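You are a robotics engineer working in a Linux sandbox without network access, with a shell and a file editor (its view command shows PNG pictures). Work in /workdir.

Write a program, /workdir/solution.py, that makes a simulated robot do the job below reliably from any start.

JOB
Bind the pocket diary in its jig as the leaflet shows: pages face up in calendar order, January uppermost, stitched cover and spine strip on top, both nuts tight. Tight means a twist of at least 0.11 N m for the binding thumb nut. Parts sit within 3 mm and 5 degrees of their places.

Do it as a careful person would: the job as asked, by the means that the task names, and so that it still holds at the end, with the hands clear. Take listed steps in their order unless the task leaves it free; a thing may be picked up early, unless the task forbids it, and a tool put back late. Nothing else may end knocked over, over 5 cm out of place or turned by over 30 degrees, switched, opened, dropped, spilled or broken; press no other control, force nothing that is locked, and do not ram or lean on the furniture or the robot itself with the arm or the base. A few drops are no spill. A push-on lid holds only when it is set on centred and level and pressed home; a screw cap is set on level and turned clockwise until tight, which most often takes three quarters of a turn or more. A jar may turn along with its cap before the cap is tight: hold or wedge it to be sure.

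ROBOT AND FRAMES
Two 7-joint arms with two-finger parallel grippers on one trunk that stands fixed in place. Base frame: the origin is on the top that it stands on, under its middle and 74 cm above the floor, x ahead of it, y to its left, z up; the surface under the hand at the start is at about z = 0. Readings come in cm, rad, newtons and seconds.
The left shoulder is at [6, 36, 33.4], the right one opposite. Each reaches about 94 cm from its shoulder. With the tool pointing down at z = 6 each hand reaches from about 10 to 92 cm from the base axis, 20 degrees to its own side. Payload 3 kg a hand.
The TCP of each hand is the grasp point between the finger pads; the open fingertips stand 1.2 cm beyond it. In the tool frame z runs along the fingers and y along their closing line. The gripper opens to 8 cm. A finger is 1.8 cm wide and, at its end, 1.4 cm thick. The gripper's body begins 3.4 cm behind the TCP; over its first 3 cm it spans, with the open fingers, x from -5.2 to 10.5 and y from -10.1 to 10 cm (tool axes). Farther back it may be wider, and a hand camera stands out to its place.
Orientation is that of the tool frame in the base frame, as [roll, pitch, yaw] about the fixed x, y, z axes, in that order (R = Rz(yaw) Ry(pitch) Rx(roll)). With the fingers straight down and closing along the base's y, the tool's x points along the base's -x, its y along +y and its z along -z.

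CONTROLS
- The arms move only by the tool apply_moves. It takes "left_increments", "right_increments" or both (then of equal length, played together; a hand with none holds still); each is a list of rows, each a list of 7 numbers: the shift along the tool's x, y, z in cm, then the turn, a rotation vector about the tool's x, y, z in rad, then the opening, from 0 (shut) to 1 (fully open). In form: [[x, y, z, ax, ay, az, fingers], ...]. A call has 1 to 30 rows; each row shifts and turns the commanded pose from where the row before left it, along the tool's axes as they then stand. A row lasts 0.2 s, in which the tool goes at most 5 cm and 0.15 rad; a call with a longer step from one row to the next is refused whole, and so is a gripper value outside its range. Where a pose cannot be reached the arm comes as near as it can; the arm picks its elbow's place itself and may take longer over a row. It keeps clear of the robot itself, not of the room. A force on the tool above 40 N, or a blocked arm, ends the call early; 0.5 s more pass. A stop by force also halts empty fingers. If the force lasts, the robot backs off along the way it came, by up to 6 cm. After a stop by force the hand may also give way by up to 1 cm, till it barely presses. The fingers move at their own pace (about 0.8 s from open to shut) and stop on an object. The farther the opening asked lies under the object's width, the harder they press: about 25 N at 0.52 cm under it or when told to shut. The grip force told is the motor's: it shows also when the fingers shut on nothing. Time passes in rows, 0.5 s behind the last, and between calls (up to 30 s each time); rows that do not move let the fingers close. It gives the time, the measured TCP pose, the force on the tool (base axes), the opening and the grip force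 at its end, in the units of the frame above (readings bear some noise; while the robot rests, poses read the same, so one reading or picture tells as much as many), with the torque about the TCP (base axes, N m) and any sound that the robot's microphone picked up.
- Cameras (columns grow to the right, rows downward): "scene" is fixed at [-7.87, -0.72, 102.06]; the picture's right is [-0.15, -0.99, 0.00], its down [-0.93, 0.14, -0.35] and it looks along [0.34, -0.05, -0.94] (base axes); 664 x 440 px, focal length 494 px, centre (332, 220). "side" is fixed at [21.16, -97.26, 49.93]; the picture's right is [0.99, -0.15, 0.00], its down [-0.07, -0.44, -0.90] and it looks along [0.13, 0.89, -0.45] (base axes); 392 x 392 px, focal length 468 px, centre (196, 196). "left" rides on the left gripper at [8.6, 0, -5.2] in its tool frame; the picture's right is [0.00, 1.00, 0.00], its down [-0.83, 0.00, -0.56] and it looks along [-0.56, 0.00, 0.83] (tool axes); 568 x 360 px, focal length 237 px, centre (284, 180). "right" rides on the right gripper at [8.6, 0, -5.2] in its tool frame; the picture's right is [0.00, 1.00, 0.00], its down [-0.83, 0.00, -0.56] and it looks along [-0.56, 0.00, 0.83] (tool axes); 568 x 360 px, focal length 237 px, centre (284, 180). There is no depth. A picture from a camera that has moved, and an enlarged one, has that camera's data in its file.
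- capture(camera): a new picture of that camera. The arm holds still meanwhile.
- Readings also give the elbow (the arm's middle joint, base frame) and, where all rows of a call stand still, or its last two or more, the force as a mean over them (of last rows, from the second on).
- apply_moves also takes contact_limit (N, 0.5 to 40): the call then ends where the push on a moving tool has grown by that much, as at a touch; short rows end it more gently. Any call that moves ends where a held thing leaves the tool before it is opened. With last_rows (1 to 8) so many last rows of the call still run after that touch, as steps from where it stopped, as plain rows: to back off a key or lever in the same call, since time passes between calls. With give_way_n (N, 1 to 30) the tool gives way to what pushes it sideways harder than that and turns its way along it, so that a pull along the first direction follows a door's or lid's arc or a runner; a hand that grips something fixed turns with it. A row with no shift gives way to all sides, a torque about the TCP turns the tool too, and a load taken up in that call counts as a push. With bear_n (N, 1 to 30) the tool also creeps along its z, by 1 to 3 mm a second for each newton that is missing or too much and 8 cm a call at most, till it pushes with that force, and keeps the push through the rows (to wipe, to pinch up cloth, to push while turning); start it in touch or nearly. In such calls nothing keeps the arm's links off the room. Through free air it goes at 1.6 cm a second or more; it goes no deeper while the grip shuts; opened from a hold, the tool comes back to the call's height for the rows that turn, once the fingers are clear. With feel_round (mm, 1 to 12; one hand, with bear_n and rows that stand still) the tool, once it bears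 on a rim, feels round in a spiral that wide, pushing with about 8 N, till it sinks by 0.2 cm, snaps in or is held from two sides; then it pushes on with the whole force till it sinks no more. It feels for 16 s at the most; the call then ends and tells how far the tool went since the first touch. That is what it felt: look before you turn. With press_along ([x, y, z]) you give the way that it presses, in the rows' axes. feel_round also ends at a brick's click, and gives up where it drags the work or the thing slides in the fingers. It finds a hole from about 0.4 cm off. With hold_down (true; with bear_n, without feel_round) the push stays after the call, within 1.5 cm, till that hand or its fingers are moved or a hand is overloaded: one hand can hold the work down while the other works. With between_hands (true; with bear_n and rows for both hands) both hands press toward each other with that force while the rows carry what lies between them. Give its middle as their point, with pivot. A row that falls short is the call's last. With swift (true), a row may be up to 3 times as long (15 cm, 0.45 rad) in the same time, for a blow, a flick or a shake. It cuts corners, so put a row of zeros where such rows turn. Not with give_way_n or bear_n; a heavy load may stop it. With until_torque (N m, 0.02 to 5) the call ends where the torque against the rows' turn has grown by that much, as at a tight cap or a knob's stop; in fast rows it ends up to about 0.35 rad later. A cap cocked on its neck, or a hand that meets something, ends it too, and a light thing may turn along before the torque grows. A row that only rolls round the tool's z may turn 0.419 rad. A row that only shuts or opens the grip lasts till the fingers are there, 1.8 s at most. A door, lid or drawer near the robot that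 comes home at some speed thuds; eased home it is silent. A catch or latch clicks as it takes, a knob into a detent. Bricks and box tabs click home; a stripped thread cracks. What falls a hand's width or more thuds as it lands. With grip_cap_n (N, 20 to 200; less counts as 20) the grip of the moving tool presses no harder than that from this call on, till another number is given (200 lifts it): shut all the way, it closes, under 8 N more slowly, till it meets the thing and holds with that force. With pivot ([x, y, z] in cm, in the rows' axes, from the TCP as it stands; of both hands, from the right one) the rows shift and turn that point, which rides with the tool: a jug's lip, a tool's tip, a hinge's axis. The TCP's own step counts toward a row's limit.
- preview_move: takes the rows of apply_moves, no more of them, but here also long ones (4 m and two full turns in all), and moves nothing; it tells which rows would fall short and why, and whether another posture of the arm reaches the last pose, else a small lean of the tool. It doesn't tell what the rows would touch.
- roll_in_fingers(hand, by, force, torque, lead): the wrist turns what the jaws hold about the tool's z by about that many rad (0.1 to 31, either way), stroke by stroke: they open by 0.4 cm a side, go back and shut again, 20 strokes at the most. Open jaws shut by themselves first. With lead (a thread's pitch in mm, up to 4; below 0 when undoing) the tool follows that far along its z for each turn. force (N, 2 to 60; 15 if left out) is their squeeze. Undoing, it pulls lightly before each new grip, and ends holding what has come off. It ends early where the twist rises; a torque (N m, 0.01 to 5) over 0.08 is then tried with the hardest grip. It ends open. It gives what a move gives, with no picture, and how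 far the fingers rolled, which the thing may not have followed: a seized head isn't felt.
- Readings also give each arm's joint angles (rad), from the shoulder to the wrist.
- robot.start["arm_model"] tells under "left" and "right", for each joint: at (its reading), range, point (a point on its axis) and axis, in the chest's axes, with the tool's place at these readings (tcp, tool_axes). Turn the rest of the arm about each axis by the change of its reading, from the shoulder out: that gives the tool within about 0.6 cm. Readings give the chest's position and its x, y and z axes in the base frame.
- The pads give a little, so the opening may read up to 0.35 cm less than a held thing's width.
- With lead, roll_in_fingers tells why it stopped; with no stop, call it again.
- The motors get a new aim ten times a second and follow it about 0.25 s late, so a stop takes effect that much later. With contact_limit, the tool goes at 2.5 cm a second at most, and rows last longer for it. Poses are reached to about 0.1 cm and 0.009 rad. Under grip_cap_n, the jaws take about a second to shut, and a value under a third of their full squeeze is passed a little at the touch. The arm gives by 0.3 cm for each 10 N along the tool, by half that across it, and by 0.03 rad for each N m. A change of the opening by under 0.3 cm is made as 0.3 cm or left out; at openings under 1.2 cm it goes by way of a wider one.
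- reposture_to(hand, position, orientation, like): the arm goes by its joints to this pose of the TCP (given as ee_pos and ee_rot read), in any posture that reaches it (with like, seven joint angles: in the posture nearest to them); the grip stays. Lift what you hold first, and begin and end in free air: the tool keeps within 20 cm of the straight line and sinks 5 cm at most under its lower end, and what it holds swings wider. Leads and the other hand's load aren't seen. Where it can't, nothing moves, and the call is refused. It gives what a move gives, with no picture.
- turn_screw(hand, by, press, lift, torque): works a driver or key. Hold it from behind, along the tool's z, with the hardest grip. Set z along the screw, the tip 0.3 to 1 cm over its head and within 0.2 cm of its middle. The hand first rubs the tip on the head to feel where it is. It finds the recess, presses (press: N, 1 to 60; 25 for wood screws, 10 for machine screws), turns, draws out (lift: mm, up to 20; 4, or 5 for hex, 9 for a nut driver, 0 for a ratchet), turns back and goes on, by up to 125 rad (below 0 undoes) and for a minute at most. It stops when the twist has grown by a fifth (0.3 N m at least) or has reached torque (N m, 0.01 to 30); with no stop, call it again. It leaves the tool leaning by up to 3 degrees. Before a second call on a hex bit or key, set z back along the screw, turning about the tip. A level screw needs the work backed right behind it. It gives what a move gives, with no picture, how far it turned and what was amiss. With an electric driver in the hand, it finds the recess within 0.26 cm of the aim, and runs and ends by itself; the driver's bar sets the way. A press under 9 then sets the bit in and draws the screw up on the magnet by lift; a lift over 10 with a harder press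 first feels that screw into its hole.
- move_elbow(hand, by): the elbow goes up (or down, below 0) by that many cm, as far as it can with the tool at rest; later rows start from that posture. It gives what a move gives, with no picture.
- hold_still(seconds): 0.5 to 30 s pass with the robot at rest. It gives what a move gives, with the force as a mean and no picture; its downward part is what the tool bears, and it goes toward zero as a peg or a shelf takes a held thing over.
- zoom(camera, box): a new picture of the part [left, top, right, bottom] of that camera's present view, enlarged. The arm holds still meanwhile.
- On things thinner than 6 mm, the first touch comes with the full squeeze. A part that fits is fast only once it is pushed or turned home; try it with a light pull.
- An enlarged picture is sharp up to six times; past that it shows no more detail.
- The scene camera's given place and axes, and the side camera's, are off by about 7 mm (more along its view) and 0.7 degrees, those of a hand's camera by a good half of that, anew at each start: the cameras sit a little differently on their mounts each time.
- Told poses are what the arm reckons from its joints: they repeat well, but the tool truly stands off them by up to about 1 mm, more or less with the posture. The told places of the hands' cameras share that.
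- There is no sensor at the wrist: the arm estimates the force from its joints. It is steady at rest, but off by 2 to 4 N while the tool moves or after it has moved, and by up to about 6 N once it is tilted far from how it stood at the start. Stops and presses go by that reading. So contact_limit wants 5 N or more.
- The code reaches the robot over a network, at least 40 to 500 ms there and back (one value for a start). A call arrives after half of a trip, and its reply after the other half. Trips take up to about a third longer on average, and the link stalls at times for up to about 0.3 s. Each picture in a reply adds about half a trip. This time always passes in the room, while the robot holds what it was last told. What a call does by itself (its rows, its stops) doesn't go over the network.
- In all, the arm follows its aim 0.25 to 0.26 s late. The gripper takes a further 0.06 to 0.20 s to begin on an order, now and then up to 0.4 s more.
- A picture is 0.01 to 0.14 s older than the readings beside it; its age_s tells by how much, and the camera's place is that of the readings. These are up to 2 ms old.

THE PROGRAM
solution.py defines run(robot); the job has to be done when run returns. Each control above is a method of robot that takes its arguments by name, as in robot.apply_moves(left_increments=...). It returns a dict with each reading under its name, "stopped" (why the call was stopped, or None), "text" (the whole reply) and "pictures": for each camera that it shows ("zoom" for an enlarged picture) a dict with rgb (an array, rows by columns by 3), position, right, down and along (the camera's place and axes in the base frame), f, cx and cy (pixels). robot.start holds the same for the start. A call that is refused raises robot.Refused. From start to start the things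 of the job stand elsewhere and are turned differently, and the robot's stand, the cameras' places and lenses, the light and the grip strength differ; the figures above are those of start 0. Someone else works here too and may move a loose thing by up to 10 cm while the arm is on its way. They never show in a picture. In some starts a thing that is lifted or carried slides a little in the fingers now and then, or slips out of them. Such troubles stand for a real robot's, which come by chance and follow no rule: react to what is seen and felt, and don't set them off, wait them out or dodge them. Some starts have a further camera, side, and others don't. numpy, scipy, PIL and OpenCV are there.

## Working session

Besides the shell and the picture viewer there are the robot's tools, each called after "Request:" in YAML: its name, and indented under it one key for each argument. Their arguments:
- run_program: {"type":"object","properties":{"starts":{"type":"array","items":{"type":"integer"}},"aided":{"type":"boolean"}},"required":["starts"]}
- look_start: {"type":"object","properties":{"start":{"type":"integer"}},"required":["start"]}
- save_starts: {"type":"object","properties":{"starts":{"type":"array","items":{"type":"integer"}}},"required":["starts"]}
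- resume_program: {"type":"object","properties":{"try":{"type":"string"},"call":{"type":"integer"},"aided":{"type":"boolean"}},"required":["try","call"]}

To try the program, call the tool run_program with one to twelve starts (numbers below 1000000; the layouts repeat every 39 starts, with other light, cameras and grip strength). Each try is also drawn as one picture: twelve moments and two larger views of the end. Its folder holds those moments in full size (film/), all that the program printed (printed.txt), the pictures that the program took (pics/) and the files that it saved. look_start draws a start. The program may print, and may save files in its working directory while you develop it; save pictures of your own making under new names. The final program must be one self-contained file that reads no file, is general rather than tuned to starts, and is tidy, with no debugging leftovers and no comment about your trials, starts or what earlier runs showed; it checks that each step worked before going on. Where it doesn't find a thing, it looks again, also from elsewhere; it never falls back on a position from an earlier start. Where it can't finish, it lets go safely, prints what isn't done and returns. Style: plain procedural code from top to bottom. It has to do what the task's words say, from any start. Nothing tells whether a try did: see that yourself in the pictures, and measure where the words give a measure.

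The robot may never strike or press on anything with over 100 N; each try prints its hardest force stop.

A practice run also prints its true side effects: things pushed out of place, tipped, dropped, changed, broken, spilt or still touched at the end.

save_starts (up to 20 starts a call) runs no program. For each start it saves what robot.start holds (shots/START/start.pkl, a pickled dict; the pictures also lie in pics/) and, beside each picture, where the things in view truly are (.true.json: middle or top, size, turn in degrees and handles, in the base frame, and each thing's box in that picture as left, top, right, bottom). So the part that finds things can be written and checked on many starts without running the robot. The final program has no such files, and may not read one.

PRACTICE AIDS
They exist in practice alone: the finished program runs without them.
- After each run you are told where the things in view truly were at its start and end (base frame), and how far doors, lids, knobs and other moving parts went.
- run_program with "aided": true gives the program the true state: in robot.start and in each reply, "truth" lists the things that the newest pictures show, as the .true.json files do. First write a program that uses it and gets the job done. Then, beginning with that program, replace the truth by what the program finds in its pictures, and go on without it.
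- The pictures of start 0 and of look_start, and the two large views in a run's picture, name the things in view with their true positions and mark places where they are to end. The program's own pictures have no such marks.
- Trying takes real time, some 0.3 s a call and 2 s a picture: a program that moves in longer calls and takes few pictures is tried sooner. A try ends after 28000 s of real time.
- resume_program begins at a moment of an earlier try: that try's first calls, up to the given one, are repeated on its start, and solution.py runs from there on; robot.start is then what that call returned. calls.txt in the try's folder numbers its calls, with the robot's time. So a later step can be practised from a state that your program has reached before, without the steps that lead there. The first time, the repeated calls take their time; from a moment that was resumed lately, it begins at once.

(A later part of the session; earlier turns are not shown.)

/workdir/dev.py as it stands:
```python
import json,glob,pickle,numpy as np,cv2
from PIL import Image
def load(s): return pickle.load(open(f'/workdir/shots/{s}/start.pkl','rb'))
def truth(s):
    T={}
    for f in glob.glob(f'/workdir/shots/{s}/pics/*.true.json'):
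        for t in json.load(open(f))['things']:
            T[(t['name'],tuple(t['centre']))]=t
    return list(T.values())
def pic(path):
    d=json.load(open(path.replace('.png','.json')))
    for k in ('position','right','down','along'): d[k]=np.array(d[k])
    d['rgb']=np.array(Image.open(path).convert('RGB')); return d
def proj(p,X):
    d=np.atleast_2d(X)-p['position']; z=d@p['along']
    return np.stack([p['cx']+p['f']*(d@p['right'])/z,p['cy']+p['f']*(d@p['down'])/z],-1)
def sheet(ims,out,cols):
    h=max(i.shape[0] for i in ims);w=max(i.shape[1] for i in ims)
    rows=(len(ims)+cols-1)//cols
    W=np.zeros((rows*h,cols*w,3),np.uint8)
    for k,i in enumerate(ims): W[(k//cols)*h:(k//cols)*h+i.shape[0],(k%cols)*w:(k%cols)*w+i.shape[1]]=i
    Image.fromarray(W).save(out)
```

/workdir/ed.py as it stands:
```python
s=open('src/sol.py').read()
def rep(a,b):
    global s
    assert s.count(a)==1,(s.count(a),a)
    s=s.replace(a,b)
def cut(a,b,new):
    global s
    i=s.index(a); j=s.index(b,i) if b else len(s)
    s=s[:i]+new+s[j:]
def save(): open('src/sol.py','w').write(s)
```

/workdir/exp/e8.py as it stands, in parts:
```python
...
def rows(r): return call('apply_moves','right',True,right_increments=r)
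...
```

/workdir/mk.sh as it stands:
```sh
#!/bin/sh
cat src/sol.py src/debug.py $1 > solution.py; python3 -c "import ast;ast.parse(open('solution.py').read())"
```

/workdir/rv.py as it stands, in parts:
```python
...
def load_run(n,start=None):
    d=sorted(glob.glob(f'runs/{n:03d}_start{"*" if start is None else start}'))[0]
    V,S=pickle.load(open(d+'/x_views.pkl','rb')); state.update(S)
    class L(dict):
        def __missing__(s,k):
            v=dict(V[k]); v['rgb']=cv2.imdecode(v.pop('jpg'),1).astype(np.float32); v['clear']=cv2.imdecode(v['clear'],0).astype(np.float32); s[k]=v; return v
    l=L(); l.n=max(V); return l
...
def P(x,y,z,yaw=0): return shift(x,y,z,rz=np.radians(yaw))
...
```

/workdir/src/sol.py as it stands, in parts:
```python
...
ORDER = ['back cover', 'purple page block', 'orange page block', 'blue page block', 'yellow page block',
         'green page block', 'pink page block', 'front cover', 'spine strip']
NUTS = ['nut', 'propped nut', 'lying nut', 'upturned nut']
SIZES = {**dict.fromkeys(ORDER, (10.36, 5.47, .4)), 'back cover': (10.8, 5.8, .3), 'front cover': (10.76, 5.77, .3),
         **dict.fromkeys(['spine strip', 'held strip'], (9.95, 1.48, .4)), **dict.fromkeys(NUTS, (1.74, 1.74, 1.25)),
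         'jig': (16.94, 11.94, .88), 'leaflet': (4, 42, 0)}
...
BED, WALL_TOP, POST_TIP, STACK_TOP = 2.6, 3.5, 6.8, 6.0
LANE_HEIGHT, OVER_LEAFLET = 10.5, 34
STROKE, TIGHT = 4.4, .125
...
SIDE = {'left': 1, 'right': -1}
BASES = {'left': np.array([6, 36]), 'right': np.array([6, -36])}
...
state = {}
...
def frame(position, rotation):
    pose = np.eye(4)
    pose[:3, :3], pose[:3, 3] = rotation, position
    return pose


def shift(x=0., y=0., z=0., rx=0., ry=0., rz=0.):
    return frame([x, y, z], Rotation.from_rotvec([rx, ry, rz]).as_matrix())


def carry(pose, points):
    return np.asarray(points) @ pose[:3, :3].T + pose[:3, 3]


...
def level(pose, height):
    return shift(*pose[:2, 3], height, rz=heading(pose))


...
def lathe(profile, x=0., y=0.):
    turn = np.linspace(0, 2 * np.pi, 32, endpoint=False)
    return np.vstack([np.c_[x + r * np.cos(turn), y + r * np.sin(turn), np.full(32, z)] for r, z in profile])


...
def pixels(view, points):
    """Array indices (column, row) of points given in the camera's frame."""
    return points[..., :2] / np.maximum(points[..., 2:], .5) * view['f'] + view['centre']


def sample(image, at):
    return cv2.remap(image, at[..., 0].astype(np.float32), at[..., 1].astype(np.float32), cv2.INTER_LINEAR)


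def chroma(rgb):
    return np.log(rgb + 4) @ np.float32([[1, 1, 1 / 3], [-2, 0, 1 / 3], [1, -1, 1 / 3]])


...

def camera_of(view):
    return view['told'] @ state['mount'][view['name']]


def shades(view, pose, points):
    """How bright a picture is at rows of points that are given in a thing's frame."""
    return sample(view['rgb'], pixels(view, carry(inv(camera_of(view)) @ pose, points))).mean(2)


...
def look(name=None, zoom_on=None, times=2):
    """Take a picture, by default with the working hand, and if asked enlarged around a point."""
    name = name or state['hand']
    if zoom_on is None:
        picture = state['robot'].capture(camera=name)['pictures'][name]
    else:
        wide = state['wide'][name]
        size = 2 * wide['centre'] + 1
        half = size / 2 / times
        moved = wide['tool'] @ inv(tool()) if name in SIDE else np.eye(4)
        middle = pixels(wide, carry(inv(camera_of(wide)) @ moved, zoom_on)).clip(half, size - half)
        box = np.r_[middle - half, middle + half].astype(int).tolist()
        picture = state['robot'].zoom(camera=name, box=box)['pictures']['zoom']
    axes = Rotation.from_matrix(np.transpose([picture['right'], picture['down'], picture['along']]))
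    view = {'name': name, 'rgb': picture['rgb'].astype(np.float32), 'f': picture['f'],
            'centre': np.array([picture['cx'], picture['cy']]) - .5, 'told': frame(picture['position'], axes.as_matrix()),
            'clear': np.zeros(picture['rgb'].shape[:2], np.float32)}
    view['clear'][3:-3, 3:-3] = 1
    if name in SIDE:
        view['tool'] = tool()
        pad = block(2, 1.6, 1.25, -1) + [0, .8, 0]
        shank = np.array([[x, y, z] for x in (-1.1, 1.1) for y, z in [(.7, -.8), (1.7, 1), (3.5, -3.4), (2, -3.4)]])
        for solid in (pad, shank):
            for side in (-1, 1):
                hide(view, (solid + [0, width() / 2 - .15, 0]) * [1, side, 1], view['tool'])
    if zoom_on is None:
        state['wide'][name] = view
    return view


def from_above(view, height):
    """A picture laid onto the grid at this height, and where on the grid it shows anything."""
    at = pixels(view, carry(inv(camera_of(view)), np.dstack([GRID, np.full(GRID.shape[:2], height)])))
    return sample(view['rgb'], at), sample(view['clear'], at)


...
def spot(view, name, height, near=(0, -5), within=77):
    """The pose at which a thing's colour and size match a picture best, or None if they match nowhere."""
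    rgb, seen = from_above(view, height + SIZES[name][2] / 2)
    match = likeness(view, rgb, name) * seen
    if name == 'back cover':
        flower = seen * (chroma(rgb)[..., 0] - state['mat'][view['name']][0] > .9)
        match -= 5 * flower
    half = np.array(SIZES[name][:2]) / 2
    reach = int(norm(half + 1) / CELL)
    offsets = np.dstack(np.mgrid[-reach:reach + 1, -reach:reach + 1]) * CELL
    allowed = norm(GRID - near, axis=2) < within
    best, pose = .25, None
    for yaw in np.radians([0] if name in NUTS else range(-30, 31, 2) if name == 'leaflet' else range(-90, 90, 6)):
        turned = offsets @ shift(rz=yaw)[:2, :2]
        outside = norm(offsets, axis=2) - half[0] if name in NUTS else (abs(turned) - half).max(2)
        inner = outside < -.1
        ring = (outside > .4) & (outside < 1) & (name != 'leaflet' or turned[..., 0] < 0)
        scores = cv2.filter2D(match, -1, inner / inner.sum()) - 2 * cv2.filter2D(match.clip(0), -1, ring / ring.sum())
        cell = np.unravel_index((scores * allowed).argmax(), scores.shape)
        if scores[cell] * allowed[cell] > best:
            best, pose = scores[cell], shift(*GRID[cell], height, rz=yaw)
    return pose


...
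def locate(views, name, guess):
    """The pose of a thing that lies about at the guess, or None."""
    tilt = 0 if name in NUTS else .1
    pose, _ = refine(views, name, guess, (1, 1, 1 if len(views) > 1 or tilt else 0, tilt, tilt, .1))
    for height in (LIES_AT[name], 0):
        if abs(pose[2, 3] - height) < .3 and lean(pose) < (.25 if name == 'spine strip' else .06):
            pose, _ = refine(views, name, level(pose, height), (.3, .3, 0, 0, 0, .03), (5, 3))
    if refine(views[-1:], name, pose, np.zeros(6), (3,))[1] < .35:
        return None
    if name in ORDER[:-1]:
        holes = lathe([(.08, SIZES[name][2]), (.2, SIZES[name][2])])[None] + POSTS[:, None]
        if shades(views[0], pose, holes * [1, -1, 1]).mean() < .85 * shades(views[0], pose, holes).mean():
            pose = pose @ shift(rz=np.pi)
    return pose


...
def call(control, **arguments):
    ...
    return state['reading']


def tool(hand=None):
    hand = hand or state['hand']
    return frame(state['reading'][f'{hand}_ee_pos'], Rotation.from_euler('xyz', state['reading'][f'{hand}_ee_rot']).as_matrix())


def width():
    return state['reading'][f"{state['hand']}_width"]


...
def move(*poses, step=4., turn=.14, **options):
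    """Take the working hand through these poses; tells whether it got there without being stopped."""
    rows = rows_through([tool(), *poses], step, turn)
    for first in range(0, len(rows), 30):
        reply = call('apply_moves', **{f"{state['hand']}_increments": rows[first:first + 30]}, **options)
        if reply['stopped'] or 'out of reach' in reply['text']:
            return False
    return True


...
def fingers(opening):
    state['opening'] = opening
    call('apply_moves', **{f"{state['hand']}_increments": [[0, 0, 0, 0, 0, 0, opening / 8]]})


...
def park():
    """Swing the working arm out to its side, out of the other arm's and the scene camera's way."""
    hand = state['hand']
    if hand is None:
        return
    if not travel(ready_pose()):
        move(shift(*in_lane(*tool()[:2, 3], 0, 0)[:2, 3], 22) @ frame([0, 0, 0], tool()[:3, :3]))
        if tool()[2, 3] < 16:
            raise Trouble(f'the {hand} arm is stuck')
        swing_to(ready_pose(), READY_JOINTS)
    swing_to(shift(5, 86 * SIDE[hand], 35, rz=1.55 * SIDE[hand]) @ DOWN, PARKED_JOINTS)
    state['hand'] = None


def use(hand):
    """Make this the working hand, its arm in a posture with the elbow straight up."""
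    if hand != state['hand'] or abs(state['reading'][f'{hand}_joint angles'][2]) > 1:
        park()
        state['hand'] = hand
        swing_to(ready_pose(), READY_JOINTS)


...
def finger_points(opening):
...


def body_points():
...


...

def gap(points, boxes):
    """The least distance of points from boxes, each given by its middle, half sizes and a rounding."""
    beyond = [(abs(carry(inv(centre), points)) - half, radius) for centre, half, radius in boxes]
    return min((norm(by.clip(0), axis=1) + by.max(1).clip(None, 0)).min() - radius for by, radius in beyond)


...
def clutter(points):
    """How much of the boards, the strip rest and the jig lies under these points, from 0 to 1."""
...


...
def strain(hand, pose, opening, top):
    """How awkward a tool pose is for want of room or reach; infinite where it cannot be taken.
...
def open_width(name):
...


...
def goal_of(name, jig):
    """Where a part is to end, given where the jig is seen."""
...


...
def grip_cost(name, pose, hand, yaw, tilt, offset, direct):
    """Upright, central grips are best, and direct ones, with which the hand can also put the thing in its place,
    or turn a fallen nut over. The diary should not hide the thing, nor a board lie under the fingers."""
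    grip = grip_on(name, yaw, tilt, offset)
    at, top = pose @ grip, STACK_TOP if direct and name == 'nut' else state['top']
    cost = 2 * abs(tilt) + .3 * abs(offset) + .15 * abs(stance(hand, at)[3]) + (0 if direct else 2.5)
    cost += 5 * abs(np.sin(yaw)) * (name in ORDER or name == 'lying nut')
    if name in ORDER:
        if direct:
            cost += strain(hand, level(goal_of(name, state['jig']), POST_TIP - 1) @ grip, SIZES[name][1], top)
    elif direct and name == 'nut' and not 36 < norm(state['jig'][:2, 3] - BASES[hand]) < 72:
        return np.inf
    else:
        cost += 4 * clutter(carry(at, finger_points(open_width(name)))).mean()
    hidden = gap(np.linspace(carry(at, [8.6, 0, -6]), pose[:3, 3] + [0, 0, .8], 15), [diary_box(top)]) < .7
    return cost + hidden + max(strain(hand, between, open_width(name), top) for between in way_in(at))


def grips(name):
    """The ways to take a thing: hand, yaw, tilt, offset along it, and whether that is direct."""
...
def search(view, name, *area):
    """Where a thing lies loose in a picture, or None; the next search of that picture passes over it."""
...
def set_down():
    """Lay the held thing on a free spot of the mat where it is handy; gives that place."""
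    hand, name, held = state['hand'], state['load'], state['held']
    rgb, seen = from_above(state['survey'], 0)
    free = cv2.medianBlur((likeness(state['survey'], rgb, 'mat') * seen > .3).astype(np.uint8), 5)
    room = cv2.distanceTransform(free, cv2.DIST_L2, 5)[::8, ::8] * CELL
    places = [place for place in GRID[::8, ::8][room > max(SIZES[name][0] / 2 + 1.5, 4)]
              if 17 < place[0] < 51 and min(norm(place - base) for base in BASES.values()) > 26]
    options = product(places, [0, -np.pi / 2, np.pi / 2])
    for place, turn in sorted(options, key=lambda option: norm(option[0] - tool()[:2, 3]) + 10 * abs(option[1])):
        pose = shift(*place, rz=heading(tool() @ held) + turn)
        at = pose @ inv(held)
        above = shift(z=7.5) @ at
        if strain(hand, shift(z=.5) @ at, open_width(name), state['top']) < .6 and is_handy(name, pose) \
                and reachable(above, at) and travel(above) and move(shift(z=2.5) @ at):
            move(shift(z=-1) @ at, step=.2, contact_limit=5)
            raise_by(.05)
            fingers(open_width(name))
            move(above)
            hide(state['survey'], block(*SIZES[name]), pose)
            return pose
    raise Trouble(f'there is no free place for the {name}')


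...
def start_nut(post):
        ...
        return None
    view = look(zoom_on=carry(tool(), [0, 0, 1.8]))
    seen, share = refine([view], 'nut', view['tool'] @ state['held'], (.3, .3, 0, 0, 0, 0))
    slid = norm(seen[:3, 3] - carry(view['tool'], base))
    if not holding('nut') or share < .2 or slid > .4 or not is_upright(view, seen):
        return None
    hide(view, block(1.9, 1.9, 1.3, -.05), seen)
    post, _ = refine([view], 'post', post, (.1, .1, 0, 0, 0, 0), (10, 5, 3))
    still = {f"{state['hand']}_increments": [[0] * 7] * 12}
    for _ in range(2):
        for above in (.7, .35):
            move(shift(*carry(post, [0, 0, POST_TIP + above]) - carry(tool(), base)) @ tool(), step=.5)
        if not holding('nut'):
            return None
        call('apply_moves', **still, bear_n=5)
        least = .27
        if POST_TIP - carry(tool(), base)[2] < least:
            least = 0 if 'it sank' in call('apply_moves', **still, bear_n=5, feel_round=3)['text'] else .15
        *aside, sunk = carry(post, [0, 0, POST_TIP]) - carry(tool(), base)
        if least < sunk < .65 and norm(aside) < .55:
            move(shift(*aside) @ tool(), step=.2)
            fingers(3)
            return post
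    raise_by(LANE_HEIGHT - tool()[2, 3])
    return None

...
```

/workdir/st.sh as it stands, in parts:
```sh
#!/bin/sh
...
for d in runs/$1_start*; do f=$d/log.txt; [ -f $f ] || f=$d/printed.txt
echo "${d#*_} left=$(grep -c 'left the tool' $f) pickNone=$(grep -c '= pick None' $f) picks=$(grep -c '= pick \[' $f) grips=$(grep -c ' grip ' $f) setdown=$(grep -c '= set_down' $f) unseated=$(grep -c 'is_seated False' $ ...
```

```bash
cd /workdir && cp src/sol.py src/sol_058.py && python3 - <<'EOF'
exec(open('ed.py').read())
rep("""        flower = seen * (chroma(rgb)[..., 0] - state['mat'][view['name']][0] > .9)
        match -= 5 * flower
""","""        match -= 20 * is_rosy(view, rgb) * seen
""")
rep("""def camera_of(view):""","""def is_rosy(view, rgb):
    \"\"\"Which colours are as pink as the flower that tells the front cover from the back cover.\"\"\"
    return chroma(rgb)[..., 0] - state['mat'][view['name']][0] > .7


def camera_of(view):""")
rep('''def shades(view, pose, points):
    """How bright a picture is at rows of points that are given in a thing's frame."""
    return sample(view['rgb'], pixels(view, carry(inv(camera_of(view)) @ pose, points))).mean(2)
''','''def colours_at(view, pose, points):
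    """What a picture shows at rows of points that are given in a thing's frame."""
    return sample(view['rgb'], pixels(view, carry(inv(camera_of(view)) @ pose, points)))


def shades(view, pose, points):
    return colours_at(view, pose, points).mean(2)
''')
rep("""    if name in ORDER[:-1]:
        holes =""","""    middle = np.dstack(np.meshgrid(np.linspace(-3, 3, 30), np.linspace(-1.5, 1.5, 15), .3))
    if name == 'back cover' and is_rosy(views[0], colours_at(views[0], pose, middle)).mean() > .04:
        return None
    if name in ORDER[:-1]:
        holes =""")
rep("if tool()[2, 3] < 16:","if tool()[2, 3] < LANE_HEIGHT - 1:")
rep("for base in BASES.values()) > 26]","for base in BASES.values()) > 30]")
save()
EOF
cat > t47.py <<'EOF'
import re,glob,sys
exec(open('rv.py').read().split("if __name__")[0])
middle = np.dstack(np.meshgrid(np.linspace(-3, 3, 30), np.linspace(-1.5, 1.5, 15), .3))
print(middle.shape)
for d in sorted(glob.glob('runs/05[358]_start*')):
    n,s=re.findall(r'(\d+)_start(\d+)',d)[0]
    V=load_run(int(n),s)
    log=open(d+'/log.txt').read()
    out=[]
    for nm in ('back c','front '):
        m=re.search(r'refine \(v(\d+)\) %s \(\[(\S+) (\S+) (\S+) y(\S+)'%nm,log)
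        if m:
            v=V[int(m.group(1))]; p=P(*map(float,m.groups()[1:]))
            out.append('%.3f'%is_rosy(v,colours_at(v,p,middle)).mean())
    print(n,s,*out,end=' | ')
EOF
python3 t47.py
```

```text
(15, 30, 3)
053 31 0.000 0.158 | 053 45 0.000 0.158 | Traceback (most recent call last):
  File "/workdir/t47.py", line 7, in <module>
    V=load_run(int(n),s)
  File "<string>", line 11, in load_run
TypeError: 'NoneType' object is not iterable
```

```bash
cd /workdir && sed -i 's/^    V=load_run(int(n),s)$/    try: V=load_run(int(n),s)\n    except TypeError: continue/' t47.py && python3 t47.py
```

```text
(15, 30, 3)
053 31 0.000 0.158 | 053 45 0.000 0.158 | 053 59 0.000 0.156 | 053 6 0.000 0.156 | 053 70 0.000 0.138 | 053 82 0.000 0.156 | 055 201 | 055 202 0.000 0.144 | 055 203 0.000 0.162 | 055 204 0.000 0.151 | 055 205 0.000 0.144 | 055 206 0.000 0.151 | 055 207 0.000 0.147 | 055 208 0.000 0.142 | 055 209 0.000 0.153 | 055 210 0.000 0.153 | 055 211 0.000 0.149 | 055 53 0.000 0.158 | 058 201 0.000 0.160 | 058 204 0.000 0.153 | 058 211 0.000 0.149 | 058 212 0.000 0.156 | 058 213 0.000 0.153 | 058 214 0.000 | 058 215 0.000 0.138 | 058 216 0.000 0.142 | 058 217 0.000 0.140 | 058 218 0.000 0.142 | 058 219 0.000 0.142 | 058 220 0.000 0.153 | 
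```

```bash
cd /workdir && awk 'length>120 {print FILENAME":"NR": "length": "$0}' src/sol.py | cut -d: -f2- ; python3 -m pyflakes src/sol.py 2>&1 | head; for n in $(grep -oP '^def \K\w+' src/sol.py); do c=$(grep -cw $n src/sol.py); [ $c -lt 2 ] && echo unused $n; done
```

```text
106: 125:         rests = {'lying nut': shift(.6, 0, .87, ry=-np.pi / 2), 'upturned nut': shift(z=1.25, rx=np.pi)}.get(name, np.eye(4))
107: 126:         return [(carry(rests, lathe([(.74, 0), (.87, .14), (.87, .92), (.8, 1), (.6, 1.14), (.3, 1.23), (.01, 1.25)])), name)]
175: 122:             'centre': np.array([picture['cx'], picture['cy']]) - .5, 'told': frame(picture['position'], axes.as_matrix()),
199: 132:     tones = np.vstack([chroma(cv2.blur(rgb, (3, 3)))[work & (seen > .99)] for rgb, seen in (from_above(view, 0) for view in views)])
282: 126:             x = x - slack * np.linalg.solve(slopes.T * trust @ slopes + np.eye(len(x)), slopes.T @ (trust * miss) + x / slack)
320: 128:     return frame(state['reading'][f'{hand}_ee_pos'], Rotation.from_euler('xyz', state['reading'][f'{hand}_ee_rot']).as_matrix())
437: 131:     palm = [[x, y, z] for x, z in [(-2, -3.4), (-1, -3.4), (0, -3.4), (1, -3.4), (2, -3.4), (-3, -6), (3, -6), (-3, -10), (3, -10)]
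439: 130:     back = [[x, y, z] for x, z in [(-3, -3.8), (-4, -4.1), (-5.2, -4.6), (-5.2, -7), (-5.2, -10)] for y in np.arange(-4, 4.1, .5)]
440: 123:     camera = [[x, y, z] for x, z in [(5, -5), (7, -4.2), (10.5, -5), (11, -6), (10, -8)] for y in np.arange(-2.5, 2.6, .5)]
556: 122:     """The tool's pose in a thing's frame; the fingertips reach a little under a flat part and stay above a nut's base."""
607: 128:     return any(grip_cost(name, pose, *choice) < 1 + 2 * abs(choice[2]) * (name in NUTS) for choice in grips(name) if choice[-1])
983: 122:     call('apply_moves', **{f"{state['hand']}_increments": [[0, 0, 0, 0, 0, angle / count, state['opening'] / 8]] * count})
1035: 126:         withstood += 'rose to the torque' in call('roll_in_fingers', hand=hand, by=3, force=60, torque=TIGHT, lead=.8)['text']
1057: 125:     state.update(robot=robot, reading=robot.start, hand=None, load=None, opening=8, mat={}, wide={}, seat=np.eye(4), top=BED,
python3.13: No module named pyflakes
unused run
```

```bash
cd /workdir && python3 - <<'EOF'
exec(open('ed.py').read())
rep("""        rests = {'lying nut': shift(.6, 0, .87, ry=-np.pi / 2), 'upturned nut': shift(z=1.25, rx=np.pi)}.get(name, np.eye(4))
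        return [(carry(rests, lathe([(.74, 0), (.87, .14), (.87, .92), (.8, 1), (.6, 1.14), (.3, 1.23), (.01, 1.25)])), name)]
""","""        rests = {'lying nut': shift(.6, 0, .87, ry=-np.pi / 2), 'upturned nut': shift(z=1.25, rx=np.pi)}
        profile = [(.74, 0), (.87, .14), (.87, .92), (.8, 1), (.6, 1.14), (.3, 1.23), (.01, 1.25)]
        return [(carry(rests.get(name, np.eye(4)), lathe(profile)), name)]
""")
rep("""    view = {'name': name, 'rgb': picture['rgb'].astype(np.float32), 'f': picture['f'],
            'centre': np.array([picture['cx'], picture['cy']]) - .5, 'told': frame(picture['position'], axes.as_matrix()),
            'clear'""","""    view = {'name': name, 'rgb': picture['rgb'].astype(np.float32),
            'f': picture['f'], 'centre': np.array([picture['cx'], picture['cy']]) - .5,
            'told': frame(picture['position'], axes.as_matrix()),
            'clear'""")
rep("""    tones = np.vstack([chroma(cv2.blur(rgb, (3, 3)))[work & (seen > .99)] for rgb, seen in (from_above(view, 0) for view in views)])
""","""    laid = [from_above(view, 0) for view in views]
    tones = np.vstack([chroma(cv2.blur(rgb, (3, 3)))[work & (seen > .99)] for rgb, seen in laid])
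""")
rep("""            x = x - slack * np.linalg.solve(slopes.T * trust @ slopes + np.eye(len(x)), slopes.T @ (trust * miss) + x / slack)
""","""            curvature = slopes.T * trust @ slopes + np.eye(len(x))
            x = x - slack * np.linalg.solve(curvature, slopes.T @ (trust * miss) + x / slack)
""")
rep("""def tool(hand=None):
    hand = hand or state['hand']
    return frame(state['reading'][f'{hand}_ee_pos'], Rotation.from_euler('xyz', state['reading'][f'{hand}_ee_rot']).as_matrix())


def width():
    return state['reading'][f"{state['hand']}_width"]
""","""def play(rows, **options):
    return call('apply_moves', **{f"{state['hand']}_increments": rows}, **options)


def reading(name):
    return state['reading'][f"{state['hand']}_{name}"]


def tool():
    return frame(reading('ee_pos'), Rotation.from_euler('xyz', reading('ee_rot')).as_matrix())


def width():
    return reading('width')
""")
rep("""        reply = call('apply_moves', **{f"{state['hand']}_increments": rows[first:first + 30]}, **options)
""","""        reply = play(rows[first:first + 30], **options)
""")
rep("""    call('apply_moves', **{f"{state['hand']}_increments": [[0, 0, 0, 0, 0, 0, opening / 8]]})
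""","""    play([[0, 0, 0, 0, 0, 0, opening / 8]])
""")
rep("""abs(state['reading'][f'{hand}_joint angles'][2])""","""abs(reading('joint angles')[2])""")
cut("    palm = [[x, y, z] for","def gap(",'''    \"\"\"Points on the gripper's palm and back, on its camera and on the wrist, in the tool's frame.\"\"\"
    profiles = {10: [(-2, -3.4), (-1, -3.4), (0, -3.4), (1, -3.4), (2, -3.4), (-3, -6), (3, -6), (-3, -10), (3, -10)],
                4: [(-3, -3.8), (-4, -4.1), (-5.2, -4.6), (-5.2, -7), (-5.2, -10)],
                2.5: [(5, -5), (7, -4.2), (10.5, -5), (11, -6), (10, -8)]}
    hand = [[x, y, z] for half, profile in profiles.items() for x, z in profile for y in np.arange(-half, half + .1, .5)]
    return np.vstack([hand, lathe([(5, z) for z in range(-28, -11, 4)])])


BODY = body_points()


''')
rep('''"""The tool's pose in a thing's frame; the fingertips reach a little under a flat part and stay above a nut's base."""''',
    '''"""The tool's pose in a thing's frame, the fingertips a little under a flat part or above a nut's base."""''')
rep("""    return any(grip_cost(name, pose, *choice) < 1 + 2 * abs(choice[2]) * (name in NUTS) for choice in grips(name) if choice[-1])
""","""    direct = [choice for choice in grips(name) if choice[-1]]
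    return any(grip_cost(name, pose, *choice) < 1 + 2 * abs(choice[2]) * (name in NUTS) for choice in direct)
""")
rep("""    call('apply_moves', **{f"{state['hand']}_increments": [[0, 0, 0, 0, 0, angle / count, state['opening'] / 8]] * count})
""","""    play([[0, 0, 0, 0, 0, angle / count, state['opening'] / 8]] * count)
""")
rep("""        withstood += 'rose to the torque' in call('roll_in_fingers', hand=hand, by=3, force=60, torque=TIGHT, lead=.8)['text']
""","""        reply = call('roll_in_fingers', hand=hand, by=3, force=60, torque=TIGHT, lead=.8)
        withstood += 'rose to the torque' in reply['text']
""")
rep("""    state.update(robot=robot, reading=robot.start, hand=None, load=None, opening=8, mat={}, wide={}, seat=np.eye(4), top=BED,
                 mount=dict.fromkeys(['scene', *SIDE], np.eye(4)))
""","""    state.update(robot=robot, reading=robot.start, hand=None, load=None, opening=8, top=BED, seat=np.eye(4),
                 mat={}, wide={}, mount=dict.fromkeys(['scene', *SIDE], np.eye(4)))
""")
rep("""    still = {f"{state['hand']}_increments": [[0] * 7] * 12}
""","""    still = [[0] * 7] * 12
""")
rep("call('apply_moves', **still, bear_n=5)\n","play(still, bear_n=5)\n")
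rep("call('apply_moves', **still, bear_n=5, feel_round=3)","play(still, bear_n=5, feel_round=3)")
rep("""    if name in ORDER:
        if direct:
            cost += strain(hand, level(goal_of(name, state['jig']), POST_TIP - 1) @ grip, SIZES[name][1], top)
    elif direct and name == 'nut' and not 36 < norm(state['jig'][:2, 3] - BASES[hand]) < 72:
        return np.inf
    else:
        cost += 4 * clutter(carry(at, finger_points(open_width(name)))).mean()
""","""    if direct and name == 'nut' and not 36 < norm(state['jig'][:2, 3] - BASES[hand]) < 72:
        return np.inf
    if direct and name in ORDER:
        cost += strain(hand, level(goal_of(name, state['jig']), POST_TIP - 1) @ grip, SIZES[name][1], top)
    if name in NUTS:
        cost += 4 * clutter(carry(at, finger_points(open_width(name)))).mean()
""")
save()
EOF
grep -n "tool('\|tool(hand" src/sol.py src/debug.py; awk 'length>120 {print NR": "length}' src/sol.py
python3 - <<'EOF'
import numpy as np
a={};b={}
exec(open('/workdir/src/sol.py').read(),a); exec(open('/workdir/src/sol_058.py').read(),b)
print(np.allclose(a['BODY'],b['BODY']))
EOF
./mk.sh
```

```text
452: 121
True
```

```bash
cd /workdir && python3 - <<'EOF'
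exec(open('ed.py').read())
rep("""    hand = [[x, y, z] for half, profile in profiles.items() for x, z in profile for y in np.arange(-half, half + .1, .5)]
""","""    hand = [[x, y, z] for half in profiles for x, z in profiles[half] for y in np.arange(-half, half + .1, .5)]
""")
save()
EOF
sed -i "s/grep -c 'left the tool'/grep -c 'held thing left'/" st.sh; ./mk.sh
```

```text
(no output)
```

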